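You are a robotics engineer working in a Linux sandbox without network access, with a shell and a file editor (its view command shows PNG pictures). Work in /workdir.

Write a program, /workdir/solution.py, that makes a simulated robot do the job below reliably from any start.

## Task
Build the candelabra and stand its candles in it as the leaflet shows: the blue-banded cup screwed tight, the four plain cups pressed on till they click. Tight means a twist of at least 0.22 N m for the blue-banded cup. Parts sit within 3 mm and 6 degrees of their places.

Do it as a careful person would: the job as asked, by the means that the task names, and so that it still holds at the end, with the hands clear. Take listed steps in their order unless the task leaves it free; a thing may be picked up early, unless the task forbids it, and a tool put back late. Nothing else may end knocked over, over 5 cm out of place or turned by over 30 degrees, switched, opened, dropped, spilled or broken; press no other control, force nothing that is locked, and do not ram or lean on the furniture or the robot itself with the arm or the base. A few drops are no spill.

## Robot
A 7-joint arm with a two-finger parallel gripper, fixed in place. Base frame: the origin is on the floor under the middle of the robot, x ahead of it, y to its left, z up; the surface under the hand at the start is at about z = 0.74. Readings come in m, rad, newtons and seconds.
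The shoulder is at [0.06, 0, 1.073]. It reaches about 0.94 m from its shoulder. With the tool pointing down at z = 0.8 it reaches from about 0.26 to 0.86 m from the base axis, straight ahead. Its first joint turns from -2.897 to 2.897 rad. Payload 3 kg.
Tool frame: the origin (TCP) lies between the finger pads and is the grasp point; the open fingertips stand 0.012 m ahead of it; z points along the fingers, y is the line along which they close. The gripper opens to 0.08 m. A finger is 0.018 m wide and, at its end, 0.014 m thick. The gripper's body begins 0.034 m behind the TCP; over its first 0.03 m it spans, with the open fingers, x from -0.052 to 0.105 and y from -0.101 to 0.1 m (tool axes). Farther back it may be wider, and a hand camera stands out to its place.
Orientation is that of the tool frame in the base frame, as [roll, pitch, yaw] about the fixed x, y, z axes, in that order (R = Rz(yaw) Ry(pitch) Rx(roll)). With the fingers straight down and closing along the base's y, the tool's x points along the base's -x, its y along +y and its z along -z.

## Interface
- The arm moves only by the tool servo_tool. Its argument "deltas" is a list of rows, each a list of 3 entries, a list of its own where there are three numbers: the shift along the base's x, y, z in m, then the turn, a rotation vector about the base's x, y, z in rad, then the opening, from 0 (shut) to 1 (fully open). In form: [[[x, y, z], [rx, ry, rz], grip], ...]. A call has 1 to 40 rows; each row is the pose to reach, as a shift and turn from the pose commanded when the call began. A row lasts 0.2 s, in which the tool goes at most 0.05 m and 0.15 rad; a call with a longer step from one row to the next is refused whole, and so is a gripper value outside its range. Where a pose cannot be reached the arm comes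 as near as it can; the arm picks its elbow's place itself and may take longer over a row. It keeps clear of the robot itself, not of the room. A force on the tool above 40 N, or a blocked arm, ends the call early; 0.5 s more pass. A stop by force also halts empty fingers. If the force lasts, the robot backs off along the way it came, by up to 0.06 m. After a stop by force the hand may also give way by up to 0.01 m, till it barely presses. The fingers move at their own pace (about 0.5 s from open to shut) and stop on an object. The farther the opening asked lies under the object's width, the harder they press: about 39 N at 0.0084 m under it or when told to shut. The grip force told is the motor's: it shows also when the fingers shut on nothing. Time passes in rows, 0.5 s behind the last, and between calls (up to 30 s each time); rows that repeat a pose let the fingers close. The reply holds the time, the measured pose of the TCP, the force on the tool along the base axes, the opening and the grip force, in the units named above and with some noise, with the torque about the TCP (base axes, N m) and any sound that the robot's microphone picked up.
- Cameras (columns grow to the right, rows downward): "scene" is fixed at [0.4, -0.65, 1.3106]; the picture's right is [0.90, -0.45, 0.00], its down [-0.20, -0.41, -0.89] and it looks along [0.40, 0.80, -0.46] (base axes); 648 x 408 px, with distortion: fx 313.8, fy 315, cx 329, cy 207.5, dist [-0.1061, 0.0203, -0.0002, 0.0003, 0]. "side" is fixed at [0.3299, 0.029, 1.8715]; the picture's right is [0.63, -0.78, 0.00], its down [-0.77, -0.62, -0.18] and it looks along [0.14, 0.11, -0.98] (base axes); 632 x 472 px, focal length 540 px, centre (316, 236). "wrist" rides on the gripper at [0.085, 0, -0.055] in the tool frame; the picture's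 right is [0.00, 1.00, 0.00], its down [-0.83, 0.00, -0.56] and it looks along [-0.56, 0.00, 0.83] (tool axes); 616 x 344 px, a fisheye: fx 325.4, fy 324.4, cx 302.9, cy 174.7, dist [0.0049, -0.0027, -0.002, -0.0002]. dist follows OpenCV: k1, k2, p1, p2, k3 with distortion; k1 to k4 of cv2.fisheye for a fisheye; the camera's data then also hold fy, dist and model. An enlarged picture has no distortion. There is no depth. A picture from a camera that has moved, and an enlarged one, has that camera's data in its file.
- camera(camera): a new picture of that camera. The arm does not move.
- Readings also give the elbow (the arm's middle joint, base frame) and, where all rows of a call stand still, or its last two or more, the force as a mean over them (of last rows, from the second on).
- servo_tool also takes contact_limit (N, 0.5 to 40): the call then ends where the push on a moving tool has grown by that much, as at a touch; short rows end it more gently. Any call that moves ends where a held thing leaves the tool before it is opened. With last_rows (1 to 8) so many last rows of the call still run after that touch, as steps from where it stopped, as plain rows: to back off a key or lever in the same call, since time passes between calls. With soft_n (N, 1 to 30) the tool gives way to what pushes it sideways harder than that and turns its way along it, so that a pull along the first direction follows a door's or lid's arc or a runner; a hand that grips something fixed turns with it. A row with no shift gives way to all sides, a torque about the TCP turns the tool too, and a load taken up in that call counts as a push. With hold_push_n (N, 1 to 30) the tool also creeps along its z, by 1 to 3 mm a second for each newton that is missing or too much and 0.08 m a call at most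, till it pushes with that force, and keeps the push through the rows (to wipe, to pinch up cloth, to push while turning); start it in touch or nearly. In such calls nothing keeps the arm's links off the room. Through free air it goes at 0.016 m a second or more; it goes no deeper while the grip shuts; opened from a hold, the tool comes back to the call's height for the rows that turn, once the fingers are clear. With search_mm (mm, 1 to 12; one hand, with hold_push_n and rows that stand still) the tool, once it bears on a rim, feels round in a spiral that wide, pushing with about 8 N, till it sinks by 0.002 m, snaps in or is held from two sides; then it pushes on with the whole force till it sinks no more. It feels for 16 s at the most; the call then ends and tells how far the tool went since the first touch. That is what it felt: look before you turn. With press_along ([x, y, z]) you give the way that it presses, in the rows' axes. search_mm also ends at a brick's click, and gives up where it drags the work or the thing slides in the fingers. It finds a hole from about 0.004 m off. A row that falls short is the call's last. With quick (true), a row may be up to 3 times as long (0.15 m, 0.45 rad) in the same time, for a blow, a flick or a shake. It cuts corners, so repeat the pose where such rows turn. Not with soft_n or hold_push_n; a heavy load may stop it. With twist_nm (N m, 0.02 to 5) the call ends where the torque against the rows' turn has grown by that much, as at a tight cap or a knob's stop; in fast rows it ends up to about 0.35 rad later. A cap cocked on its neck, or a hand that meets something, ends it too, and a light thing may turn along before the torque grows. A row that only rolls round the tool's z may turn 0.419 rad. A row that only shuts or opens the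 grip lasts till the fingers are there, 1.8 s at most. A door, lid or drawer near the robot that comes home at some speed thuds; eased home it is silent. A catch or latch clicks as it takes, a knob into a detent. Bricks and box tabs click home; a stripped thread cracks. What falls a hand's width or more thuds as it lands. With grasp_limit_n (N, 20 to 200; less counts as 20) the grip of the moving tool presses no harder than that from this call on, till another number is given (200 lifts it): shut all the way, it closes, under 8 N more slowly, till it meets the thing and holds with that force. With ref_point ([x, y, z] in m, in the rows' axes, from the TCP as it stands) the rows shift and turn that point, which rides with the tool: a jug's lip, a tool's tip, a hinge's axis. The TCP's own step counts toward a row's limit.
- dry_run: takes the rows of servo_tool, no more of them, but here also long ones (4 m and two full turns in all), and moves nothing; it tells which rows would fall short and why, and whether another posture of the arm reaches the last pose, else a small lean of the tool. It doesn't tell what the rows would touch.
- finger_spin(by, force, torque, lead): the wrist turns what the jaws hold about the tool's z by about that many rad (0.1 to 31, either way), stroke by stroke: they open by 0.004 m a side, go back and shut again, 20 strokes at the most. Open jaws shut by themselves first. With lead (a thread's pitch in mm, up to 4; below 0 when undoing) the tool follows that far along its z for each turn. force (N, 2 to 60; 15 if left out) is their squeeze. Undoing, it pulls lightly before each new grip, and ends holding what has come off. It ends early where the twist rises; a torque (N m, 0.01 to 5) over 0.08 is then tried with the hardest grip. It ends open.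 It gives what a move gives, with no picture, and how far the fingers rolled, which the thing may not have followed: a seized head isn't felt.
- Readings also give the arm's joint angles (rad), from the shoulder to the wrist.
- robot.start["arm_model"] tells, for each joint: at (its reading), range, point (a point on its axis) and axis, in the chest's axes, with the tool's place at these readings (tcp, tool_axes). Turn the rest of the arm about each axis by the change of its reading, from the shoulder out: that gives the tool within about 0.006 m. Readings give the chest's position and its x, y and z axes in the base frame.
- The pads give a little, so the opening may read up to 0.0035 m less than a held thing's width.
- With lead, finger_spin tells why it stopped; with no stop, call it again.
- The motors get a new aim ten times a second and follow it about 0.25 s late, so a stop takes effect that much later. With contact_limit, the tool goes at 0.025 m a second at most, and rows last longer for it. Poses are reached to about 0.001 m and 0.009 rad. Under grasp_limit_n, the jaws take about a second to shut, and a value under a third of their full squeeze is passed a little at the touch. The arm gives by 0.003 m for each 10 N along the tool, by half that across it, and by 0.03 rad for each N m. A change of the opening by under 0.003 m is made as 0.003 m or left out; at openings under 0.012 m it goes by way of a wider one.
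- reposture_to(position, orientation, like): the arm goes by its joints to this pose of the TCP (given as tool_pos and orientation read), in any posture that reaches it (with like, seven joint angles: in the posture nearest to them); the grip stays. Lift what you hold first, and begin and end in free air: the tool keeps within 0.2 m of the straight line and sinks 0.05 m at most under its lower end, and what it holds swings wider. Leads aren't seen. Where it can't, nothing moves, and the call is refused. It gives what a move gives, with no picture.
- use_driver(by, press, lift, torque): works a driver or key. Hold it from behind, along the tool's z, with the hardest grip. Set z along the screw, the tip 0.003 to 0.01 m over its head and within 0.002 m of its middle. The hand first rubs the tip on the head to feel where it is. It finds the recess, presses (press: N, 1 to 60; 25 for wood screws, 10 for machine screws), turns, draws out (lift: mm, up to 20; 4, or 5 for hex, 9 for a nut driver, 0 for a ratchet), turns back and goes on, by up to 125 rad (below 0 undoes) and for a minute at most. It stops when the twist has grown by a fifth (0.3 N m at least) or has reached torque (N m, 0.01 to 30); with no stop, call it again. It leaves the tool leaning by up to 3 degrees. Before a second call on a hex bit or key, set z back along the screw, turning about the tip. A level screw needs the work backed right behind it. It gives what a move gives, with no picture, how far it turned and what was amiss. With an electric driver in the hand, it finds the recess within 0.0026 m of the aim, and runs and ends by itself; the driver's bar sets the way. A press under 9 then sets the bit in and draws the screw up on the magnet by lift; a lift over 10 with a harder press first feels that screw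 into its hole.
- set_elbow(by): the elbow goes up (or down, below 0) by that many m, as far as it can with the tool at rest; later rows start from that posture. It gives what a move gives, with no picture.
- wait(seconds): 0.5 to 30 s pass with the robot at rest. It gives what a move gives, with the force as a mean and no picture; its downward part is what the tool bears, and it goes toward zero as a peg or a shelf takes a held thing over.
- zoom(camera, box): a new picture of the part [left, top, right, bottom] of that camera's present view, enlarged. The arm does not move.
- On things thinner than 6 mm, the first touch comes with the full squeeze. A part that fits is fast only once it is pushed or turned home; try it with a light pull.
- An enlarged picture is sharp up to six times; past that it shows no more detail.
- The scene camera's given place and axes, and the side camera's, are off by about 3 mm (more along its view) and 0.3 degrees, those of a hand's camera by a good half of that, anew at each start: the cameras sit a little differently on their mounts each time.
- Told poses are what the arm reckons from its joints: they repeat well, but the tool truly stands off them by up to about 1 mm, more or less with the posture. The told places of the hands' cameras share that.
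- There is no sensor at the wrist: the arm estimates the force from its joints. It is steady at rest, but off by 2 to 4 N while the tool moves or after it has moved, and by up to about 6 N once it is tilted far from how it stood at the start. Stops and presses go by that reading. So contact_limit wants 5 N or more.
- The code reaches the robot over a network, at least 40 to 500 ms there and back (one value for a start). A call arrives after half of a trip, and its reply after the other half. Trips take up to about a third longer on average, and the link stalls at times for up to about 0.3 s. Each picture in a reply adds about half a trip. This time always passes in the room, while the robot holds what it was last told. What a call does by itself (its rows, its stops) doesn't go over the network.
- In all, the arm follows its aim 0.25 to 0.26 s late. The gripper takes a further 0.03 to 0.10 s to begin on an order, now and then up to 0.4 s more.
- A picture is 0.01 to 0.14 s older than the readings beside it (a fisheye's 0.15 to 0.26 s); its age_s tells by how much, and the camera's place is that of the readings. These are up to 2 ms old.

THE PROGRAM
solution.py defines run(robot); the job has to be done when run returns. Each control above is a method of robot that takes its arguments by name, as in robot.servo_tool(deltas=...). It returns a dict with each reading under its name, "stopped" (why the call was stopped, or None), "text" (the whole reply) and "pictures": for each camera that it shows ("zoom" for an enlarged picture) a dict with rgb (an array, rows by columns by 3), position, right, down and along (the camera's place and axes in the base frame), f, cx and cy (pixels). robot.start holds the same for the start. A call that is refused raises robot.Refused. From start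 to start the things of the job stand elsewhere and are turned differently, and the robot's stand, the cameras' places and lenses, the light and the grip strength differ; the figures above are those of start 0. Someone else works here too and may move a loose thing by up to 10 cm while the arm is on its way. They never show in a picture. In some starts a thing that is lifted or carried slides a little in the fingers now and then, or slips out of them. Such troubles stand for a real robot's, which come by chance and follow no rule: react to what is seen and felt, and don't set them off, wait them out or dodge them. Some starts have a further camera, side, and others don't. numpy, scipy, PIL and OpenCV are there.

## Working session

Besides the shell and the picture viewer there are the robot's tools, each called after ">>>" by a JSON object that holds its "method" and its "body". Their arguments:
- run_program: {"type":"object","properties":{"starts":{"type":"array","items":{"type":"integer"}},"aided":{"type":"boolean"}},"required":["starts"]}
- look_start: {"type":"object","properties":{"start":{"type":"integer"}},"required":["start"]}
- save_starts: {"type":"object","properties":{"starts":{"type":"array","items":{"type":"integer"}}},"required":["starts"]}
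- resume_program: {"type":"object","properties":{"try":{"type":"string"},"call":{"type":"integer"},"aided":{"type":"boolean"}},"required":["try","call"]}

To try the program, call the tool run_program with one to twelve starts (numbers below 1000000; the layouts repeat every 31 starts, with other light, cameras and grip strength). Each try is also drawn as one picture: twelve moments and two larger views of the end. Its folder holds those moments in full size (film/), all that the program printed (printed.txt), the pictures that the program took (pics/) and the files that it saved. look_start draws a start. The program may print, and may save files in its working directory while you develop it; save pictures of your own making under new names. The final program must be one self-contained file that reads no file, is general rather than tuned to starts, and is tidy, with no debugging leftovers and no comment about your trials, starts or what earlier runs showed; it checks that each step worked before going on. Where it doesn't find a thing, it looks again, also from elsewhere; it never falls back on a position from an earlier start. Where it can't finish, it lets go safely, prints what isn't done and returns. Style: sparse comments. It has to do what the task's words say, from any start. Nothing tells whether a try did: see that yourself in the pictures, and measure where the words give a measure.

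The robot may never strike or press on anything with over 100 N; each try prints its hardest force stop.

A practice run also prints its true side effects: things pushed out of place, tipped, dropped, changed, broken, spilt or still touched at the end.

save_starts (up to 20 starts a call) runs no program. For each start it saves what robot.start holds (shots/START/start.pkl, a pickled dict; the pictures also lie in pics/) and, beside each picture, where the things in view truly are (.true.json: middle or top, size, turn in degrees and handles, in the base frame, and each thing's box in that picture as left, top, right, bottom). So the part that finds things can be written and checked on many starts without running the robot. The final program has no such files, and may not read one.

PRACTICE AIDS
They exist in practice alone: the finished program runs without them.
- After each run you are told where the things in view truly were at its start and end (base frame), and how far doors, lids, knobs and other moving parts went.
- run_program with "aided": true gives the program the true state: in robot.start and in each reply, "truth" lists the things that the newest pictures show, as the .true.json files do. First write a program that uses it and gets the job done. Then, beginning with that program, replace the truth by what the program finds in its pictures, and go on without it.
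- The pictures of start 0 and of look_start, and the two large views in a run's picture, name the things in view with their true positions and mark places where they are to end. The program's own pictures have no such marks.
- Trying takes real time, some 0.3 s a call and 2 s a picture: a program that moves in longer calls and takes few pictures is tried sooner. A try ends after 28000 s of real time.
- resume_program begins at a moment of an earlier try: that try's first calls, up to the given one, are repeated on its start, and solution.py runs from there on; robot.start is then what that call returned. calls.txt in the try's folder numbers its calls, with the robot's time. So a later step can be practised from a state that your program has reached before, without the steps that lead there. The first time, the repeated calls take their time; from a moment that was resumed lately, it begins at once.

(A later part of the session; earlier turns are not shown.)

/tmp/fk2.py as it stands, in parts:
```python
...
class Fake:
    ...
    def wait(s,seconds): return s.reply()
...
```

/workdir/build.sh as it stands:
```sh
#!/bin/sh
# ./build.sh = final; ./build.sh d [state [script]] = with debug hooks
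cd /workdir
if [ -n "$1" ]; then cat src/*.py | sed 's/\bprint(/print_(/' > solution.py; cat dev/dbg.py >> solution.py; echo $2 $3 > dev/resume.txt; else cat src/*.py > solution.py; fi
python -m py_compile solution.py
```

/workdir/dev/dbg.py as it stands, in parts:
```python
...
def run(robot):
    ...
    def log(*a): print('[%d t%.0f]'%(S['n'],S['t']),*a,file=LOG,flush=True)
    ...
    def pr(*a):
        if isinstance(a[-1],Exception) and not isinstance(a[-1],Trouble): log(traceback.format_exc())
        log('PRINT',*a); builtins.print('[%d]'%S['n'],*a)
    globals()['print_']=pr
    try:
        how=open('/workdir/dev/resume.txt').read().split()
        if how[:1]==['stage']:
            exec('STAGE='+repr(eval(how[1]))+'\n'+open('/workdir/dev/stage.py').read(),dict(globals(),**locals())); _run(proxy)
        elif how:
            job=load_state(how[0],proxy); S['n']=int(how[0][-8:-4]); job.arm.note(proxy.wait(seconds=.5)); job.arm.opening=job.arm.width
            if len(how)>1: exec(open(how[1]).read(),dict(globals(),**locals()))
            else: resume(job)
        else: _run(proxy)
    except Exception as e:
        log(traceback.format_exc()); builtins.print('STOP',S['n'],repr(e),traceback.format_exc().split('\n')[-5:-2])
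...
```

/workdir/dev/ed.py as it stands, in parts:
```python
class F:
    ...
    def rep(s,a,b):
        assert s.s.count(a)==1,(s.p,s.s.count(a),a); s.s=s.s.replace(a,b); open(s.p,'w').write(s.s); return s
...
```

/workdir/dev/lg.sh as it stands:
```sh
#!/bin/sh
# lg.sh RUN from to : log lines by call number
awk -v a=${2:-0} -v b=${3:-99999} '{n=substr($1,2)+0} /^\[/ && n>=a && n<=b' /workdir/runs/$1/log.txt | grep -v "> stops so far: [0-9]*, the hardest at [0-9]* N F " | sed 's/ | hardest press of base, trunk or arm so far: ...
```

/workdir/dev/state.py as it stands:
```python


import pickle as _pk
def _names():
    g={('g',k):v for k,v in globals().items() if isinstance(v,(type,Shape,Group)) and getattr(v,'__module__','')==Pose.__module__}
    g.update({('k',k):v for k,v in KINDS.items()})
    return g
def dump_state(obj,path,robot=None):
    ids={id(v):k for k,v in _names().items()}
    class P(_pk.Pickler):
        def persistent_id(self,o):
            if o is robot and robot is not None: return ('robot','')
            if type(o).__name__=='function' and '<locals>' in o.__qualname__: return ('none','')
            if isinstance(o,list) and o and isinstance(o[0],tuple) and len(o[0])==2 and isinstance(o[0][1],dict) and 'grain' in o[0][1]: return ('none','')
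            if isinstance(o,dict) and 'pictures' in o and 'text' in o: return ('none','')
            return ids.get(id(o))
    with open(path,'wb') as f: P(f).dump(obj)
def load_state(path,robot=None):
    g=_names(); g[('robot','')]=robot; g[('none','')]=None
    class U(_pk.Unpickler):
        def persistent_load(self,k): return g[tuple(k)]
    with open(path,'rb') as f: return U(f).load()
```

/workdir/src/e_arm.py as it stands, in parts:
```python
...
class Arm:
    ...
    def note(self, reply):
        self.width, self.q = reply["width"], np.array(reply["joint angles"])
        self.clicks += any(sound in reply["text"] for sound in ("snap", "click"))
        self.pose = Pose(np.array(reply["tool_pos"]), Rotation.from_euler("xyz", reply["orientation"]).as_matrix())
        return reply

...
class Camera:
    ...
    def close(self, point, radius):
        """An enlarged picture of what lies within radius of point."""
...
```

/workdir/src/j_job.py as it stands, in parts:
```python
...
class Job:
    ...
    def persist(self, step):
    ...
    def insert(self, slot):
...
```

>>> {"method": "run_program", "body": {"starts": [16,17,18,19]}}

```text
start 16: the program ran to its end; ended at 1680 s after 681 calls; force stops 0; side effects: none; picture: runs/038_start16/film.png
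truly, at the start (base frame, m): candelabra foot middle [0.556, 0.423, 0.834], turned -157.0 degrees; china stem middle [0.783, -0.007, 0.775], turned -52.0 degrees; brass collar middle [0.406, 0.232, 0.747], turned 157.0 degrees; four-armed branch middle [0.642, 0.12, 0.765], turned -1.0 degrees; china ball middle [0.688, 0.372, 0.756], turned -27.0 degrees; drip pan middle [0.175, 0.546, 0.765], turned -45.0 degrees; blue taper candle middle [0.795, 0.209, 0.796], turned -45.0 degrees; drip pan middle [0.237, 0.484, 0.765], turned -45.0 degrees; blue taper candle middle [0.833, 0.171, 0.796], turned -45.0 degrees; drip pan middle [0.298, 0.423, 0.765], turned -45.0 degrees; blue taper candle middle [0.87, 0.134, 0.796], turned -45.0 degrees; drip pan middle [0.261, 0.571, 0.765], turned -45.0 degrees; blue taper candle middle [0.72, 0.284, 0.796], turned -45.0 degrees; drip pan middle [0.323, 0.508, 0.765], turned -45.0 degrees; cream taper candle middle [0.758, 0.246, 0.796], turned -45.0 degrees; plain brass cup middle [0.316, 0.743, 0.754], turned 137.0 degrees
truly, at the end (base frame, m): candelabra foot middle [0.556, 0.423, 0.834], turned -157.0 degrees; china stem middle [0.556, 0.423, 0.803], turned -41.0 degrees; brass collar middle [0.556, 0.423, 0.845], turned 153.0 degrees; four-armed branch middle [0.556, 0.423, 0.861], turned -4.0 degrees; china ball middle [0.557, 0.423, 0.898], turned 41.0 degrees; drip pan middle [0.563, 0.51, 0.877], turned -59.0 degrees; blue taper candle middle [0.469, 0.429, 0.943], turned -43.0 degrees; drip pan middle [0.55, 0.334, 0.877], turned -40.0 degrees; blue taper candle middle [0.55, 0.335, 0.943], turned -40.0 degrees; drip pan middle [0.556, 0.423, 0.919], turned -49.0 degrees; blue taper candle middle [0.644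, 0.416, 0.943], turned -39.0 degrees; drip pan middle [0.644, 0.416, 0.877], turned -9.0 degrees; blue taper candle middle [0.563, 0.51, 0.943], turned -45.0 degrees; drip pan middle [0.469, 0.429, 0.877], turned -74.0 degrees; cream taper candle middle [0.556, 0.423, 0.985], turned -50.0 degrees; plain brass cup middle [0.469, 0.429, 0.895], turned 12.0 degrees
[681] The candelabra is built and its candles stand.

start 17: the program ran to its end; ended at 2639 s after 1075 calls; force stops 0; side effects: none; picture: runs/038_start17/film.png
truly, at the start (base frame, m): candelabra foot middle [0.476, 0.404, 0.834], turned -140.0 degrees; china stem middle [0.829, 0.038, 0.775], turned -145.0 degrees; brass collar middle [0.396, 0.23, 0.747], turned 149.0 degrees; four-armed branch middle [0.647, 0.124, 0.765], turned 0.0 degrees; china ball middle [0.534, 0.304, 0.756], turned 173.0 degrees; drip pan middle [0.188, 0.612, 0.765], turned -49.0 degrees; blue taper candle middle [0.816, 0.239, 0.796], turned -48.0 degrees; drip pan middle [0.245, 0.547, 0.765], turned -49.0 degrees; blue taper candle middle [0.851, 0.199, 0.796], turned -48.0 degrees; drip pan middle [0.302, 0.481, 0.765], turned -49.0 degrees; blue taper candle middle [0.886, 0.16, 0.796], turned -48.0 degrees; drip pan middle [0.276, 0.631, 0.765], turned -49.0 degrees; blue taper candle middle [0.745, 0.318, 0.796], turned -48.0 degrees; drip pan middle [0.333, 0.564, 0.765], turned -49.0 degrees; cream taper candle middle [0.781, 0.278, 0.796], turned -48.0 degrees; plain brass cup middle [0.352, 0.354, 0.754], turned -167.0 degrees
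truly, at the end (base frame, m): candelabra foot middle [0.476, 0.404, 0.834], turned -140.0 degrees; china stem middle [0.477, 0.404, 0.803], turned -131.0 degrees; brass collar middle [0.476, 0.404, 0.845], turned 143.0 degrees; four-armed branch middle [0.476, 0.404, 0.861], turned -1.0 degrees; china ball middle [0.476, 0.405, 0.898], turned 115.0 degrees; drip pan middle [0.474, 0.316, 0.877], turned -88.0 degrees; blue taper candle middle [0.388, 0.406, 0.943], turned -28.0 degrees; drip pan middle [0.478, 0.492, 0.877], turned -56.0 degrees; blue taper candle middle [0.474, 0.317, 0.943], turned -56.0 degrees; drip pan middle [0.476, 0.404, 0.919], turned -50.0 degrees; blue taper candle middle [0.564, 0.403, 0.943], turned -55.0 degrees; drip pan middle [0.388, 0.407, 0.877], turned -73.0 degrees; blue taper candle middle [0.478, 0.493, 0.943], turned -44.0 degrees; drip pan middle [0.564, 0.403, 0.877], turned -1.0 degrees; cream taper candle middle [0.476, 0.404, 0.985], turned -48.0 degrees; plain brass cup middle [0.478, 0.492, 0.895], turned -130.0 degrees
[535] Trouble: the part slipped out of the fingers
[669] Trouble: the part slipped out of the fingers
[811] Trouble: the part slipped out of the fingers
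[1075] The candelabra is built and its candles stand.

start 18: the program ran to its end; ended at 1804 s after 705 calls; force stops 0; side effects: none; picture: runs/038_start18/film.png
truly, at the start (base frame, m): candelabra foot middle [0.46, 0.447, 0.834], turned -15.0 degrees; china stem middle [0.622, 0.009, 0.775], turned -48.0 degrees; brass collar middle [0.356, 0.302, 0.747], turned 76.0 degrees; four-armed branch middle [0.534, 0.16, 0.765], turned -2.0 degrees; china ball middle [0.339, 0.368, 0.756], turned 146.0 degrees; drip pan middle [0.069, 0.581, 0.765], turned -45.0 degrees; blue taper candle middle [0.695, 0.306, 0.796], turned -48.0 degrees; drip pan middle [0.131, 0.52, 0.765], turned -45.0 degrees; blue taper candle middle [0.73, 0.266, 0.796], turned -48.0 degrees; drip pan middle [0.192, 0.458, 0.765], turned -45.0 degrees; blue taper candle middle [0.765, 0.227, 0.796], turned -48.0 degrees; drip pan middle [0.155, 0.606, 0.765], turned -45.0 degrees; blue taper candle middle [0.624, 0.385, 0.796], turned -48.0 degrees; drip pan middle [0.217, 0.544, 0.765], turned -45.0 degrees; cream taper candle middle [0.66, 0.346, 0.796], turned -48.0 degrees; plain brass cup middle [0.011, 0.554, 0.754], turned 25.0 degrees
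truly, at the end (base frame, m): candelabra foot middle [0.46, 0.447, 0.834], turned -16.0 degrees; china stem middle [0.461, 0.447, 0.803], turned -45.0 degrees; brass collar middle [0.46, 0.448, 0.845], turned 87.0 degrees; four-armed branch middle [0.46, 0.447, 0.861], turned 2.0 degrees; china ball middle [0.459, 0.447, 0.898], turned 131.0 degrees; drip pan middle [0.464, 0.359, 0.877], turned -4.0 degrees; blue taper candle middle [0.464, 0.359, 0.943], turned -52.0 degrees; drip pan middle [0.549, 0.451, 0.877], turned -63.0 degrees; blue taper candle middle [0.456, 0.535, 0.943], turned -25.0 degrees; drip pan middle [0.46, 0.447, 0.919], turned -43.0 degrees; blue taper candle middle [0.372, 0.444, 0.943], turned -54.0 degrees; drip pan middle [0.456, 0.535, 0.877], turned -62.0 degrees; blue taper candle middle [0.549, 0.451, 0.943], turned -50.0 degrees; drip pan middle [0.373, 0.444, 0.877], turned -36.0 degrees; cream taper candle middle [0.46, 0.447, 0.985], turned -44.0 degrees; plain brass cup middle [0.464, 0.359, 0.895], turned 43.0 degrees
[241] Trouble: the part slipped out of the fingers
[705] The candelabra is built and its candles stand.

start 19: the program ran to its end; ended at 2656 s after 1240 calls; force stops 0; side effects: none; picture: runs/038_start19/film.png
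truly, at the start (base frame, m): candelabra foot middle [0.554, 0.321, 0.834], turned -156.0 degrees; china stem middle [0.773, -0.062, 0.775], turned -38.0 degrees; brass collar middle [0.417, 0.284, 0.747], turned 67.0 degrees; four-armed branch middle [0.647, 0.053, 0.765], turned 0.0 degrees; china ball middle [0.485, 0.171, 0.756], turned -69.0 degrees; drip pan middle [0.161, 0.461, 0.765], turned -39.0 degrees; blue taper candle middle [0.84, 0.142, 0.796], turned -45.0 degrees; drip pan middle [0.228, 0.406, 0.765], turned -39.0 degrees; blue taper candle middle [0.877, 0.104, 0.796], turned -45.0 degrees; drip pan middle [0.295, 0.35, 0.765], turned -39.0 degrees; blue taper candle middle [0.914, 0.066, 0.796], turned -45.0 degrees; drip pan middle [0.243, 0.494, 0.765], turned -39.0 degrees; blue taper candle middle [0.765, 0.217, 0.796], turned -45.0 degrees; drip pan middle [0.311, 0.438, 0.765], turned -39.0 degrees; cream taper candle middle [0.803, 0.179, 0.796], turned -45.0 degrees; plain brass cup middle [0.51, 0.519, 0.754], turned 92.0 degrees
truly, at the end (base frame, m): candelabra foot middle [0.554, 0.321, 0.834], turned -156.0 degrees; china stem middle [0.554, 0.321, 0.803], turned -53.0 degrees; brass collar middle [0.555, 0.321, 0.845], turned 70.0 degrees; four-armed branch middle [0.555, 0.321, 0.861], turned -12.0 degrees; china ball middle [0.555, 0.32, 0.898], turned -73.0 degrees; drip pan middle [0.555, 0.322, 0.919], turned -49.0 degrees; blue taper candle middle [0.574, 0.407, 0.943], turned -52.0 degrees; drip pan middle [0.574, 0.407, 0.877], turned -65.0 degrees; blue taper candle middle [0.469, 0.34, 0.943], turned -51.0 degrees; drip pan middle [0.537, 0.235, 0.877], turned -59.0 degrees; blue taper candle middle [0.537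, 0.235, 0.943], turned -49.0 degrees; drip pan middle [0.641, 0.302, 0.877], turned -12.0 degrees; blue taper candle middle [0.641, 0.302, 0.943], turned -48.0 degrees; drip pan middle [0.469, 0.34, 0.877], turned -14.0 degrees; cream taper candle middle [0.555, 0.321, 0.985], turned -42.0 degrees; plain brass cup middle [0.641, 0.303, 0.895], turned 103.0 degrees
[406] Trouble: the fingers met something beside the plain cup
[555] Trouble: the part slipped out of the fingers
[658] Trouble: the part slipped out of the fingers
[841] Trouble: the plain cup is no longer where it was
[1110] Trouble: the part slipped out of the fingers
[1240] The candelabra is built and its candles stand.
```

```bash
cd /workdir; for s in 17 18 19; do echo "=== $s"; grep -n -B3 -A7 "PRINT Trouble" runs/038_start$s/log.txt | cut -d- -f2- | cut -c1-190; done | head -150
```

```text
=== 17
[533 t1448] shut w30.2
[533 t1448] GRASP plain cup (628.3 159.2 26.0) f-45 t0 w30.2 26N q [ 0.6  0.7 -0.3  2.   0.4  0.5  0.8]
[535 t1453]   <servo_tool> stopped in row 6: the held thing left the tool; the commanded pose is now the measured one F [ 1.5 -1.6  0.5] z214.4 w0.0 
201:[535 t1453] PRINT Trouble: the part slipped out of the fingers
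[535 t1453] RECOVER (1,) w0.0 (611.4 183.5 214.4) f-45 t0
[536 t1454] RELEASE (611.1 183.3 213.9) f-45 t0 part (611.4 183.4 186.9) lean 0.7@-159 w0.0 q [ 0.8  0.3 -0.5  2.1  0.2  0.8  1. ]
[542 t1467] find_again False False
[545 t1474] follow_foot 0.41783518 [0. 0. 0.]
[618 t1591] SURVEY table 0.7400 {'plain cup': 2, 'blue candle': 4, 'cream candle': 1} cpu 239
[618 t1591]     plain cup (548.2 20.4 13.7) lean 87.3@64
[618 t1591]     plain cup (390.3 635.0 20.0) lean 87.6@-108
-
[667 t1733] shut w44.2
[667 t1733] GRASP plain cup (382.7 616.8 24.7) f135 t0 w44.2 26N q [ 1.3  0.9 -0.3  1.5  0.4  0.7 -1.5]
[669 t1738]   <servo_tool> stopped in row 4: the held thing left the tool; the commanded pose is now the measured one F [ 1.4 -0.2  1.9] z190.5 w0.0 
239:[669 t1738] PRINT Trouble: the part slipped out of the fingers
[669 t1738] RECOVER (1,) w0.0 (383.3 616.1 190.5) f135 t0
[670 t1740] RELEASE (383.3 616.2 190.4) f135 t0 part (391.3 634.0 186.6) lean 87.1@-108 w0.0 q [ 1.4  0.6 -0.4  1.6  0.3  1.  -1.4]
[676 t1752] find_again False False
[679 t1760] follow_foot 0.39612415 [0. 0. 0.]
[767 t1915] SURVEY table 0.7400 {'blue candle': 4, 'plain cup': 1, 'cream candle': 1} cpu 282
[767 t1915]     plain cup (406.7 645.5 16.3) lean 73.4@-177
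[770 t1923] sight branch 0.82 (476.3 404.7 111.6) lean 0.1@7 [-0.2  0.4  0.1]
-
[809 t2032] shut w29.9
[809 t2032] GRASP plain cup (630.1 160.4 26.7) f45 t-0 w29.9 26N q [ 0.2  0.6  0.1  2.  -0.1  0.5 -0.5]
[811 t2037]   <servo_tool> stopped in row 5: the held thing left the tool; the commanded pose is now the measured one F [-0.1 -0.6  0.1] z197.7 w0.0 
266:[811 t2037] PRINT Trouble: the part slipped out of the fingers
[811 t2037] RECOVER (2,) w0.0 (630.3 163.0 197.7) f45 t-0
[812 t2038] RELEASE (630.4 163.0 197.8) f45 t-0 part (630.3 163.1 170.8) lean 0.3@-38 w0.0 q [ 0.2  0.3  0.1  2.  -0.   0.8 -0.5]
[818 t2049] find_again False False
[821 t2056] follow_foot 0.3802589 [0. 0. 0.]
[936 t2286] SURVEY table 0.7400 {'plain cup': 1, 'blue candle': 4, 'cream candle': 1} cpu 371
[936 t2286]     plain cup (603.8 166.6 13.3) lean 86.6@-155
[939 t2300] sight branch 0.91 (475.5 404.6 111.7) lean 0.1@7 [-0.9  0.2  0.2]
=== 18
[240 t530] shut w29.2
[240 t530] GRASP collar (355.9 303.0 17.4) f90 t-39 w29.2 28N q [ 0.7  0.6  0.3  2.2 -0.6  1.1 -0.2]
[241 t532]   <servo_tool> stopped in row 8: the held thing left the tool; the commanded pose is now the measured one F [-3.9 -2.2 -2.3] z71.7 w0.0 
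38:[241 t532] PRINT Trouble: the part slipped out of the fingers
[241 t532] RECOVER (1,) w0.0 (355.7 303.3 71.7) f90 t-39
[242 t533] RELEASE (355.7 303.2 71.5) f90 t-39 part (355.7 301.5 54.2) lean 0.8@-92 w0.0 q [ 0.6  0.4  0.3  2.2 -0.6  1.1 -0.2]
[248 t544] find_again True (347.0 315.3 0.4) lean 0.6@-42
[251 t553] sight collar 1.00 (348.0 315.3 -0.1) lean 0.7@-42 [ 1.   0.  -0.5]
[254 t561] shut w31.3
[254 t561] GRASP collar (346.4 316.7 16.8) f135 t-39 w31.3 28N q [ 0.6  0.5  0.4  2.4 -1.2  1.  -0.3]
[257 t568] review 0.99 d [ 0.4 -0.1  0.1] turn [0.1 0.8 0.1] w31.3
=== 19
[402 t950] sight plain cup 0.83 (204.9 324.6 13.3) lean 87.7@44 [-1.3 -0.3  0.1]
[404 t956]   <servo_tool> stopped in row 13: touch F [0.3 1.2 2.1] z21.9 w40.3 
[405 t958]   <servo_tool> stopped in row 5: touch F [0.3 0.2 1.4] z20.5 w40.3 
127:[406 t959] PRINT Trouble: the fingers met something beside the plain cup
[406 t959] RECOVER (1,) w40.3 (223.0 341.7 75.6) f-136 t30
[411 t968] follow_foot 0.39564416 [0. 0. 0.]
[493 t1085] SURVEY table 0.7395 {'plain cup': 4, 'blue candle': 4, 'cream candle': 1} cpu 214
[493 t1085]     plain cup (391.0 657.5 13.4) lean 87.5@20
[493 t1085]     plain cup (220.6 681.5 13.2) lean 87.2@-87
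[493 t1085]     plain cup (204.9 324.6 13.3) lean 87.7@44
[493 t1085]     plain cup (191.1 543.6 19.2) lean 87.3@-173
-
[553 t1248] shut w29.6
[553 t1248] GRASP plain cup (166.0 540.5 24.5) f-174 t-0 w29.6 25N q [ 1.   0.6  0.3  2.2 -0.4  0.4 -1.6]
[555 t1254]   <servo_tool> heard: thud | stopped in row 13: the held thing left the tool; the commanded pose is now the measured one F [1.6 1.1 1.1] z281.6 w0.0 
167:[555 t1254] PRINT Trouble: the part slipped out of the fingers
[555 t1254] RECOVER (1,) w0.0 (408.1 458.5 281.6) f-169 t0
[556 t1255] RELEASE (408.2 458.5 281.6) f-169 t0 part (431.7 463.1 277.5) lean 87.4@-169 w0.0 q [ 0.6  0.1  0.3  2.  -0.1  1.  -2.4]
[562 t1267] find_again False False
[565 t1276] follow_foot 0.40653586 [0. 0. 0.]
[647 t1396] SURVEY table 0.7395 {'plain cup': 3, 'blue candle': 4, 'cream candle': 1} cpu 262
[647 t1396]     plain cup (220.6 681.5 13.2) lean 87.2@-87
[647 t1396]     plain cup (204.9 324.6 13.3) lean 87.7@44
-
[656 t1424] shut w29.9
[656 t1424] GRASP plain cup (355.6 528.1 24.2) f110 t30 w29.9 26N q [ 1.1  0.7 -0.   2.   1.4  0.4 -2.1]
[658 t1433]   <servo_tool> heard: thud, thud | stopped in row 25: the held thing left the tool; the commanded pose is now the measured one F [1.3 1.  2.5] z320.1 w0.0 
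182:[658 t1433] PRINT Trouble: the part slipped out of the fingers
[658 t1433] RECOVER (2,) w0.0 (690.0 25.3 320.1) f139 t-57
[659 t1434] RELEASE (690.3 25.6 319.9) f139 t-57 part (692.4 24.0 294.3) lean 0.4@-162 w0.0 q [ 0.9  0.1 -0.8  2.2 -1.4  0.6 -1.2]
[665 t1443] find_again False False
[668 t1451] follow_foot 0.4031175 [0. 0. 0.]
[751 t1543] REFUSED reposture_to it found no way there; nothing moved
[752 t1543] REFUSED reposture_to it found no way there; nothing moved
[821 t1740] SURVEY table 0.7395 {'plain cup': 3, 'blue candle': 4, 'cream candle': 1} cpu 384
-
[834 t1785] review 1.00 d [-0.1  0.  -0. ] turn [-0.  -0.1 -0. ] w29.9
[836 t1790] RELEASE (690.5 25.6 25.7) f140 t-57 part (692.5 24.0 0.0) lean 0.0@163 w29.9 q [ 0.9  1.  -0.8  1.9 -1.7  0.3 -0.3]
[841 t1802] sight plain cup 0.05 None None
201:[841 t1802] PRINT Trouble: the plain cup is no longer where it was
[841 t1802] RECOVER (3,) w40.0 (692.1 23.6 81.3) f135 t-0
[846 t1810] follow_foot 0.39760092 [0. 0. 0.]
[994 t2087] SURVEY table 0.7395 {'plain cup': 3, 'blue candle': 4, 'cream candle': 1} cpu 498
[994 t2087]     plain cup (744.3 19.2 -0.4) lean 0.6@-168
[994 t2087]     plain cup (220.6 681.5 13.2) lean 87.2@-87
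[994 t2087]     plain cup (204.9 324.6 13.3) lean 87.7@44
[997 t2101] sight branch 0.75 (554.0 321.5 111.0) lean 0.1@36 [-0.4 -0.1 -0.5]
-
[1109 t2385] shut w29.0
[1109 t2385] GRASP plain cup (676.3 40.5 27.4) f-105 t0 w29.0 25N q [ 0.6  0.8 -0.6  1.9  0.7  0.7  1.5]
[1110 t2386]   <servo_tool> stopped in row 5: the held thing left the tool; the commanded pose is now the measured one F [2.7 1.9 2.9] z69.8 w0.0 
268:[1110 t2386] PRINT Trouble: the part slipped out of the fingers
[1110 t2386] RECOVER (1,) w0.0 (675.8 40.3 69.8) f-105 t0
[1111 t2387] RELEASE (675.8 40.4 69.9) f-105 t0 part (675.6 40.2 42.9) lean 0.7@48 w0.0 q [ 0.7  0.7 -0.6  1.9  0.6  0.7  1.5]
[1117 t2399] find_again True (676.1 40.7 -0.4) lean 0.6@-162
[1120 t2405] sight branch 0.85 (555.1 321.3 111.4) lean 0.1@36 [ 0.9 -1.  -0.1]
[1120 t2405] follow_arms -0.3
[1123 t2415] sight plain cup 0.93 (675.4 41.1 -0.4) lean 0.2@173 [-0.7  0.4 -0. ]
[1126 t2422] shut w30.2
```

```bash
cd /workdir && python - <<'EOF'
import cv2,numpy as np
ims=[cv2.imread(f'runs/038_start{s}/film.png')[600:1000,:640] for s in (16,17,18,19)]
cv2.imwrite('pics/t.png',np.vstack([np.hstack(ims[:2]),np.hstack(ims[2:])]))
EOF
ls runs/038_start16/film | tail -3; ls runs/038_start16/pics | sort -n | tail -3
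```

```text
09_1174s.png
10_1375s.png
11_1680s.png
739_zoom.png
743_zoom.json
743_zoom.png
```

View /workdir/pics/t.png

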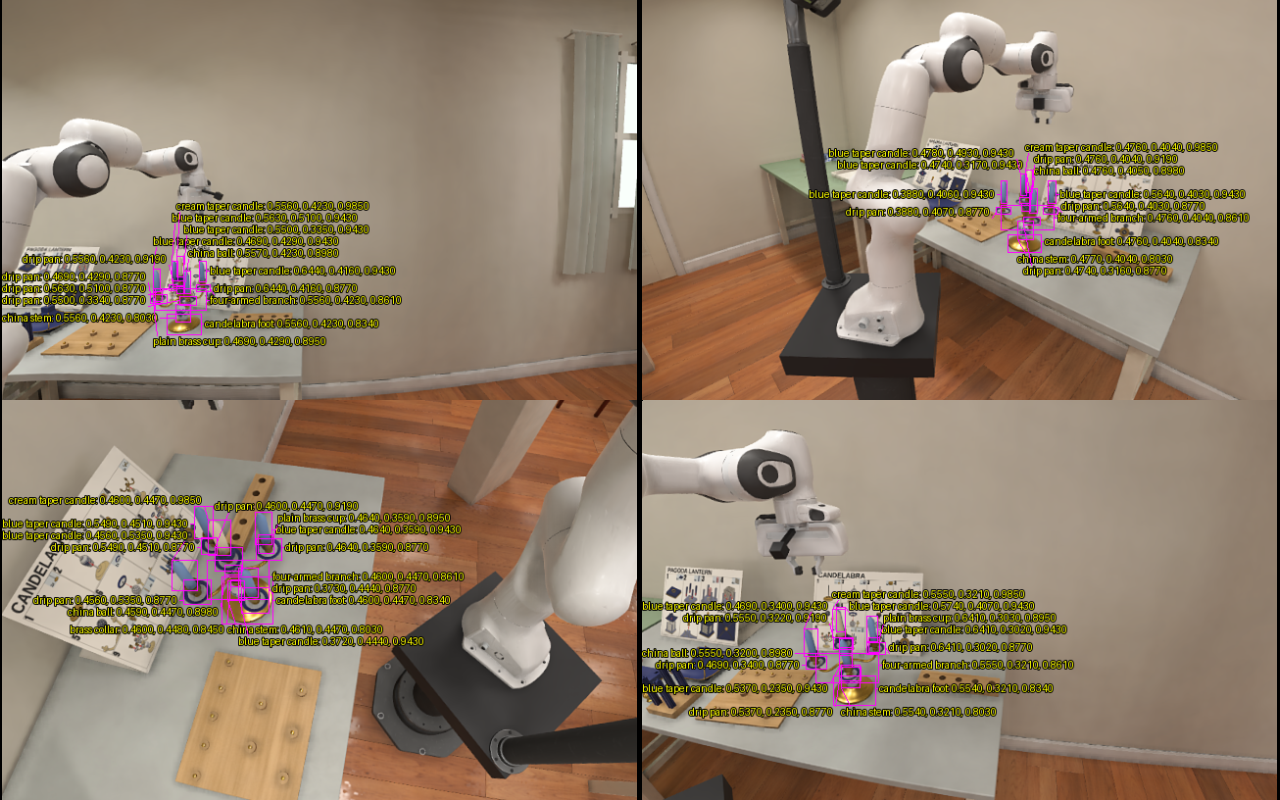

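```bash
cd /workdir && python - <<'EOF'
import glob,re,collections
C=collections.defaultdict(list)
for f in sorted(glob.glob('runs/03[0-58]_*/log.txt')+glob.glob('runs/029_*/log.txt')):
    k=None
    for l in open(f):
        m=re.search(r'GRASP ([a-z\- ]+) \(',l)
        if m: k=m.group(1)
        if 'left the tool' in l: C[k].append(int(float(re.search(r' z(-?[\d.]+) w',l).group(1))))
for k,v in C.items(): print(k,len(v),sorted(v))
EOF
cat dev/stage.py; dev/lg.sh 036_start36 520 900 | cut -c1-170 | head -50
```

```text
branch 3 [96, 195, 257]
plain cup 33 [56, 59, 62, 67, 67, 69, 70, 72, 72, 80, 97, 107, 121, 125, 159, 190, 194, 197, 200, 214, 215, 215, 220, 225, 226, 232, 248, 270, 273, 275, 281, 295, 320]
ball 1 [76]
blue-banded cup 2 [80, 84]
pan 2 [81, 86]
stem 1 [90]
cream candle 1 [134]
collar 1 [71]
# practice only: lets some parts fall on their way, to exercise the recovery
_k=int(abs(robot.start['pictures']['wrist']['rgb'].astype(float).sum()))%4
_rng=np.random.default_rng(int(robot.start['pictures']['wrist']['rgb'].astype(float).sum())%1000)
_todo=list(STAGE[_k%len(STAGE)]); log('STAGE',_todo)
_travel=Hand.travel; Job.ATTEMPTS=5
def _drop(self,goal,*a):
    if self.part and self.part.kind.name in _todo:
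        _todo.remove(self.part.kind.name); path=self.lowest_route(self.room.relief(),goal)
        far=_rng.uniform(.01,.08); n=next((i for i,p in enumerate(path) if apart(p.p,path[0].p)>far),len(path)//2)
        self.arm.move(*path[:n+1]); log('STAGED DROP',self.part.kind.name,H(self.arm.pose)); self.arm.opening=.08
        try: self.arm.run([self.arm.pose]*3)
        except Dropped: pass
        self.arm.fingers(0); raise Dropped('staged drop')
    return _travel(self,goal,*a)
Hand.travel=_drop
[522 t1262] shut w29.9
[522 t1262] GRASP plain cup (587.6 -357.6 17.2) f120 t30 w29.9 24N q [-1.   1.1  0.6  1.3 -0.3  1.4 -2.6]
[527 t1277] review 1.00 d [ 0.1 -0.  -0.2] turn [ 0.  -0.6  0. ] w29.9
[529 t1282] RELEASE (582.0 -353.3 25.5) f-160 t-58 part (584.7 -352.3 0.1) lean 1.1@-159 w29.9 q [-1.1  0.8  0.4  1.9  1.5  0.6  0.5]
[534 t1292] sight plain cup 0.95 (585.2 -352.1 0.5) lean 0.4@46 [0.6 0.3 0.1]
[537 t1300] shut w29.8
[537 t1300] GRASP plain cup (585.0 -351.9 28.3) f-135 t0 w29.8 24N q [-0.5  0.7 -0.1  1.9  0.1  0.6  1.7]
[541 t1309] review 0.96 d [-0.  -0.3  1. ] turn [0.5 0.1 0. ] w29.8
[542 t1309] seat 1.00 (639.2 -40.9 136.7) lean 0.0@0 [0.1 0.3 0. ]
[543 t1312] lower from (639.3 -40.8 153.4) lean 0.9@-84
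[545 t1318] lowered True 0.7 (639.6 -41.0 137.4) lean 0.9@-98 F [-0.6  0.   4.3]
[546 t1320]   <servo_tool>  F [-3.2  0.1 10.6] z165.2 w29.8 
[547 t1322]   <servo_tool>  F [-4.4  0.2 14.4] z165.0 w29.8 
[548 t1325]   <servo_tool> heard: snap F [-6.4  0.5 17.7] z163.9 w29.8 
[549 t1327]   <servo_tool>  F [-1.1  0.   3.6] z163.9 w29.8 
[549 t1327] RELEASE (639.6 -40.6 163.9) f-99 t-1 part (639.6 -40.4 135.9) lean 0.9@-112 w29.8 q [-0.2  0.3  0.1  2.1 -0.   0.7  1.7]
[553 t1334] sight plain cup 0.94 (639.4 -40.8 136.7) lean 0.2@102 [ 0.2  0.1 -0.1]
[553 t1334] == done go_on plain cup on arm 2 real 761 cpu 224
[553 t1334] SET_ASIDE plain cup (822.1 100.2 13.4) lean 70.7@129
[553 t1334] PINCH
[556 t1347] sight plain cup 0.95 (821.2 99.3 15.2) lean 70.8@130 [-0.9 -0.9  1.8]
[559 t1356] shut w43.9
[559 t1356] GRASP plain cup (811.1 116.9 29.3) f60 t-0 w43.9 24N q [-0.1  1.1  0.4  1.1 -0.5  1.  -0.7]
[564 t1372] RELEASE (585.1 -346.4 27.0) f50 t-6 part (593.7 -368.6 19.9) lean 87.7@120 w43.9 q [-0.7  0.7  0.1  2.  -0.7  0.2 -0.8]
[570 t1382] find_again True (597.5 -371.5 9.6) lean 75.9@121
[573 t1393] sight plain cup 0.96 (596.5 -372.5 9.8) lean 74.9@121 [-1.  -1.   0.2]
[576 t1401] shut w30.1
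[576 t1401] GRASP plain cup (584.1 -351.1 18.2) f-58 t30 w30.1 24N q [-0.2  0.8 -0.5  2.  -1.  -0.1  1.6]
[580 t1411] review 0.95 d [ 0.1 -0.   0.6] turn [0.  0.5 0. ] w30.3
[582 t1416] RELEASE (584.3 -354.9 27.3) f-80 t-45 part (584.0 -352.4 0.8) lean 0.0@-152 w30.3 q [-0.9  1.1  0.2  1.2  0.3  1.5  0.6]
[587 t1425] sight plain cup 0.94 (583.5 -353.6 -0.1) lean 0.3@97 [-0.5 -1.2 -0.5]
[590 t1433] shut w30.1
[590 t1433] GRASP plain cup (583.3 -353.3 26.1) f-75 t0 w30.1 24N q [-0.7  0.7  0.1  1.9 -0.1  0.6  0.8]
[593 t1439] review 0.96 d [-0.3 -0.1 -0.8] turn [0.1 0.  0. ] w30.1
[594 t1439] seat 0.89 (617.6 -163.0 136.7) lean 0.0@0 [-0.5  0.3  0. ]
[595 t1442] lower from (618.2 -163.3 153.9) lean 0.0@26
[597 t1448] lowered True 0.4 (617.9 -163.3 137.1) lean 0.0@26 F [-0.5 -0.7  4.6]
[598 t1450]   <servo_tool>  F [-2.6 -0.2 10.9] z163.2 w30.1 
[599 t1452]   <servo_tool>  F [-4.1 -1.4 14.7] z163.0 w29.9 
[600 t1454]   <servo_tool>  F [-5.  -1.1 16.6] z162.9 w29.9 
[601 t1457]   <servo_tool> heard: snap F [-6.3 -0.3 20.5] z161.7 w29.9 
[602 t1459]   <servo_tool>  F [ 0.3 -2.7  2.7] z161.7 w29.9 
[602 t1459] RELEASE (618.0 -163.1 161.7) f-101 t-0 part (617.9 -163.5 135.5) lean 0.0@108 w29.9 q [-0.4  0.3  0.1  2.1 -0.1  0.7  1.5]
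[606 t1465] sight plain cup 0.96 (617.8 -163.5 136.5) lean 0.2@85 [ 0.3 -0.5 -0.2]
[606 t1465] == done go_on plain cup on arm 3 real 825 cpu 242
[606 t1465] SET_ASIDE plain cup (549.6 293.4 14.2) lean 87.4@145
[609 t1474] sight plain cup 0.93 (550.6 292.6 13.0) lean 87.5@145 [ 1.  -0.8 -1.2]
[612 t1482] shut w29.8
[612 t1482] GRASP plain cup (531.9 306.7 16.2) f-35 t-12 w29.8 25N q [ 0.2  0.7  0.4  2.1 -0.1  0.5  1.1]
[616 t1493] review 0.97 d [-0.  -0.5 -0.8] turn [-0.2  0.5  0.9] w29.8
```

```bash
cd /workdir && dev/lg.sh 036_start45 250 1200 | grep -v "servo_tool\|finger_spin\|seat \|lower\|shut " | cut -c1-150 | head -90
```

```text
[302 t621] SURVEY table 0.7409 {'pan': 5, 'stem': 1, 'branch': 1, 'plain cup': 4, 'ball': 1, 'blue-banded cup': 1, 'collar': 1, 'blue candle': 4, 'cre
[302 t621] == done make_room table 740.9 real 402 cpu 153
[305 t636] sight stem 0.92 (717.2 -102.5 0.8) lean 0.2@33 [-3.8 -2.1 -0.5]
[308 t644] GRASP stem (715.4 -103.3 49.7) f-165 t-39 w52.8 39N q [-0.7  0.9  0.4  2.  -0.7 -0.3 -3.2]
[310 t653] TWISTED True [-0.  -0.5  0.8  2.7 -0.3  0.3 -2.1] [-1.1 -0.8  1.9  2.7 -0.5 -0.3 -1.6] [ 0.8  0.2 -0.   2.5 -1.9  0.4 -0.7] 0.24 [0 0 0 0 0
[315 t661] review 0.96 d [-0.5  0.   0.6] turn [-0.1  0.2 -0.1] w52.8
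[320 t678] RELEASE (460.3 297.0 102.3) f-173 t-39 part (462.0 296.9 53.2) lean 0.3@76 w52.5 q [ 0.6  0.3  0.1  2.4 -2.   0.4 -0.7]
[325 t688] sight stem 0.73 (460.9 297.3 28.7) lean 0.7@-10 [-1.1  0.4 -0.2]
[325 t688] == done go_on stem in the middle real 429 cpu 157
[328 t696] sight collar 0.99 (342.5 235.2 0.4) lean 0.7@-85 [-1.6 -2.5 -0.7]
[331 t705] GRASP collar (341.7 236.4 21.0) f120 t-39 w29.0 39N q [ 0.6  0.4  0.2  2.5 -1.1  0.9 -0.2]
[333 t711] STAGED DROP collar (374.7 268.3 254.5) f122 t-39
[335 t715] PRINT Trouble: staged drop
[335 t715] RECOVER (1,) w0.0 (374.8 268.5 254.7) f122 t-39
[336 t716] RELEASE (374.8 268.5 254.7) f122 t-39 part (375.5 267.1 234.4) lean 1.1@-48 w0.0 q [ 0.6 -0.1  0.3  2.5 -0.6  1.2 -0.8]
[342 t728] find_again True (378.4 269.7 1.1) lean 0.6@174
[343 t736] TWISTED False [ 1.5 -0.7 -0.4  2.4 -1.   1.3 -1.5] [ 1.5  0.5 -0.6  2.5 -1.7  0.3 -0.2] [ 0.8  0.4 -0.   2.5 -1.8  0.6 -0.3] -1.00 [0 0 0 0
[347 t743] sight collar 1.00 (376.0 268.9 0.4) lean 0.1@-107 [-2.5 -0.8 -0.7]
[350 t751] GRASP collar (374.2 269.5 18.3) f165 t-39 w29.0 39N q [ 0.8  0.4  0.1  2.5 -1.8  0.6 -0.3]
[353 t758] review 1.00 d [-0.3 -0.1  0.8] turn [-0.   0.1 -0. ] w29.0
[358 t772] RELEASE (459.7 296.7 116.4) f-173 t-39 part (461.8 297.0 98.3) lean 0.0@93 w29.0 q [ 0.6  0.2 -0.   2.4 -2.   0.3 -0.7]
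[363 t782] sight collar 0.82 (461.8 297.1 98.6) lean 0.2@-36 [-0.3  0.1 -0.4]
[363 t782] == done go_on collar in the middle real 464 cpu 164
[366 t789] sight branch 0.78 (647.1 53.7 15.6) lean 0.0@0 [ 0.1 -1.4 -1.5]
[369 t797] GRASP branch (647.0 53.1 42.7) f135 t0 w25.8 39N q [ 0.3  0.6 -0.2  2.   0.3  0.5 -2.5]
[372 t804] review 0.83 d [-0.3 -0.1  3.1] turn [0.1 0.2 0. ] w25.8
[377 t818] RELEASE (463.2 296.3 159.4) f126 t0 part (462.9 296.7 129.3) lean 0.0@-29 w25.8 q [ 0.7  0.1 -0.1  2.4  0.   0.6 -1.6]
[381 t824] sight branch 0.74 (462.9 297.2 112.7) lean 0.1@-68 [ 0.3  0.1 -0.2]
[381 t824] == done go_on branch in the middle real 483 cpu 168
[384 t833] sight ball 0.93 (808.5 7.7 1.3) lean 0.0@0 [ 0.3 -0.7  0.3]
[387 t841] GRASP ball (808.9 7.3 21.2) f120 t0 w36.5 39N q [ 0.2  1.1 -0.3  1.2  0.3  0.9 -2.2]
[390 t850] review 0.81 d [ 0.4 -0.1 -1. ] turn [ 0.2 -0.7  0. ] w36.5
[396 t861] review 0.81 d [ 0.1 -0.1 -0.1] turn [0.2 0.  0. ] w36.5
[401 t873] RELEASE (462.7 297.1 163.1) f149 t-1 part (463.4 296.7 144.2) lean 0.3@-119 w36.5 q [ 0.8  0.1 -0.2  2.4  0.   0.6 -2. ]
[405 t880] sight ball 0.78 (463.3 296.3 144.4) lean 0.6@120 [ 0.4 -0.7  1.5]
[405 t880] == done go_on ball in the middle real 509 cpu 174
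[408 t890] sight pan 0.98 (237.1 414.5 20.6) lean 0.3@-138 [ 0.5 -1.7 -1.8]
[411 t898] GRASP pan (236.8 413.4 32.6) f135 t-0 w51.9 39N q [ 1.1  0.4  0.1  2.5 -0.1  0.2 -1.1]
[413 t904] STAGED DROP pan (304.2 394.7 241.5) f137 t-0
[415 t908] PRINT Trouble: staged drop
[415 t908] RECOVER (1,) w0.0 (304.1 394.7 241.5) f137 t-0
[416 t909] RELEASE (304.1 394.7 241.5) f137 t-0 part (304.1 394.7 230.0) lean 0.2@-168 w0.0 q [ 0.9 -0.1  0.1  2.5  0.   0.8 -1.4]
[422 t922] find_again False False
[425 t931] follow_foot 0.44064242 [0. 0. 0.]
[522 t1096] find_again False False
[525 t1100] find_again False False
[525 t1100] SURVEY table 0.7409 {'pan': 2, 'plain cup': 4, 'blue-banded cup': 1, 'blue candle': 4, 'cream candle': 1} cpu 201
[528 t1108] sight pan 0.16 None None
[530 t1113] sight pan 0.14 None None
[531 t1117] TWISTED False [ 1.3 -0.  -0.8  2.2  0.2  1.  -2.1] [ 1.3 -0.  -0.8  2.2  0.2  1.  -2. ] [ 0.5 -0.  -0.   2.2  0.2  1.  -2.1] 0.66 [0 0 0 0
[536 t1126] sight pan 0.20 None None
[539 t1134] sight pan 0.99 (260.9 500.7 20.8) lean 0.1@-90 [ 0.6 -1.9 -1.8]
[542 t1143] GRASP pan (260.5 500.3 31.5) f150 t-0 w54.2 38N q [ 0.9  0.5  0.2  2.2 -0.3  0.4 -1.2]
[544 t1149] STAGED DROP pan (301.0 473.1 241.6) f153 t-0
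[546 t1152] PRINT Trouble: staged drop
[546 t1152] RECOVER (2,) w0.0 (300.8 473.1 241.5) f153 t-0
[547 t1154] RELEASE (300.8 473.1 241.5) f153 t-0 part (300.8 473.1 230.0) lean 0.1@-157 w0.0 q [ 0.7  0.1  0.4  2.2 -0.   0.8 -1.6]
[553 t1164] find_again True (302.6 474.4 13.9) lean 0.5@-142
[556 t1171] sight pan 0.18 None None
[558 t1175] sight pan 0.20 None None
[560 t1180] sight pan 0.16 None None
[563 t1188] sight pan 1.00 (175.5 476.1 20.4) lean 0.1@-97 [ 0.6 -1.5 -2.2]
[566 t1197] GRASP pan (176.0 476.4 32.3) f90 t-0 w53.6 39N q [ 1.1  0.5  0.2  2.4 -0.3  0.3 -0. ]
[569 t1204] review 0.98 d [ 0.4 -0.1  0.5] turn [ 0.6 -0.2  0. ] w53.6
[574 t1216] RELEASE (463.2 297.2 186.4) f81 t-0 part (463.1 296.8 174.4) lean 0.6@-109 w53.6 q [ 0.6  0.1  0.1  2.4  0.   0.7 -0.8]
[578 t1222] sight pan 0.99 (463.3 296.8 175.2) lean 0.3@-117 [ 0.5 -0.1  0.3]
[578 t1222] == done go_on pan in the middle real 652 cpu 216
[581 t1230] sight blue-banded cup 0.70 (194.4 547.1 10.6) lean 0.7@-62 [ 1.4 -1.7 -1.2]
[584 t1238] GRASP blue-banded cup (194.4 547.1 38.1) f105 t0 w35.1 39N q [ 1.1  0.6  0.2  2.1 -0.3  0.5 -0.3]
[587 t1246] review 0.89 d [-0.5 -0.1  1.6] turn [0.1 0.3 0. ] w33.9
[597 t1389] RELEASE (463.0 295.9 206.8) f88 t1 part (463.2 297.2 177.2) lean 1.2@-93 w55.1 q [ 0.3  0.   0.3  2.4  0.   0.7 -0.9]
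[601 t1395] sight blue-banded cup 0.88 (463.2 297.0 179.0) lean 0.5@-109 [ 0.2 -0.1 -0.1]
[601 t1395] == done go_on blue-banded cup in the middle real 744 cpu 219
[603 t1399] sight branch 0.79 (463.5 297.3 112.1) lean 0.1@-68 [-0.   0.2 -0.6]
[603 t1399] follow_arms -0.4
[606 t1408] sight pan 0.92 (301.4 473.0 10.1) lean 0.9@105 [-1.2 -1.4 -3.8]
[609 t1416] GRASP pan (301.4 473.0 24.6) f90 t-0 w54.2 39N q [ 0.7  0.6  0.4  2.2 -0.5  0.4 -0.1]
[611 t1422] PRINT Trouble: the part slipped out of the fingers
[611 t1422] RECOVER (1,) w0.0 (300.9 472.1 229.2) f90 t0
[612 t1423] RELEASE (300.8 472.2 229.1) f90 t0 part (300.8 472.1 214.6) lean 0.9@89 w0.0 q [ 0.5  0.1  0.6  2.2 -0.1  0.8 -0.4]
[618 t1435] find_again False False
[621 t1439] follow_foot 0.4304724 [0. 0. 0.]
[706 t1585] SURVEY table 0.7409 {'plain cup': 4, 'blue candle': 4, 'cream candle': 1} cpu 245
[709 t1594] sight branch 0.80 (462.6 297.4 112.5) lean 0.1@-68 [-0.9  0.3 -0.3]
[709 t1594] follow_arms -0.1
[712 t1601] sight pan 0.25 None None
[714 t1605] sight pan 0.16 None None
[717 t1616] sight pan 0.07 None None
[717 t1616] PRINT Trouble: no pan was found
[717 t1616] RECOVER (2,) w79.8 (519.3 309.0 233.4) f-40 t11
```

```bash
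cd /workdir && python - <<'EOF'
import sys; sys.path.insert(0,'dev')
from ed import F
F('dev/dbg.py').rep("        elif how:\n","        elif how[:1]==['script']:\n            job=Job(proxy); exec(open(how[1]).read(),dict(globals(),**locals()))\n        elif how:\n")
EOF
cat dev/ed.py; grep -n "script" dev/dbg.py; cat > dev/s_stem.py <<'EOF'
Job.ATTEMPTS=3
job.persist(job.get_ready)
_f=Arm.fingers
def _fing(self,o):
    _f(self,o)
    if o==0:
        v=job.camera.close(self.pose.p,.06); cv2.imwrite('fits/%04d_shut.jpg'%S['n'],v.rgb[...,::-1]); r=self.note(proxy.wait(seconds=.5)); log('  after shut',r['width'],r['grip_force'],r['contact_force'])
Arm.fingers=_fing
job.persist(job.go_on)
EOF
./build.sh d && echo "script /workdir/dev/s_stem.py" > dev/resume.txt
```

```text
class F:
    def __init__(s,p): s.p='/workdir/'+p; s.s=open(s.p).read()
    def rep(s,a,b):
        assert s.s.count(a)==1,(s.p,s.s.count(a),a); s.s=s.s.replace(a,b); open(s.p,'w').write(s.s); return s
    def cut(s,a,b,new):
        i=s.s.index(a); j=s.s.index(b,i); s.s=s.s[:i]+new+s.s[j:]; open(s.p,'w').write(s.s); return s
95:        elif how[:1]==['script']:
```

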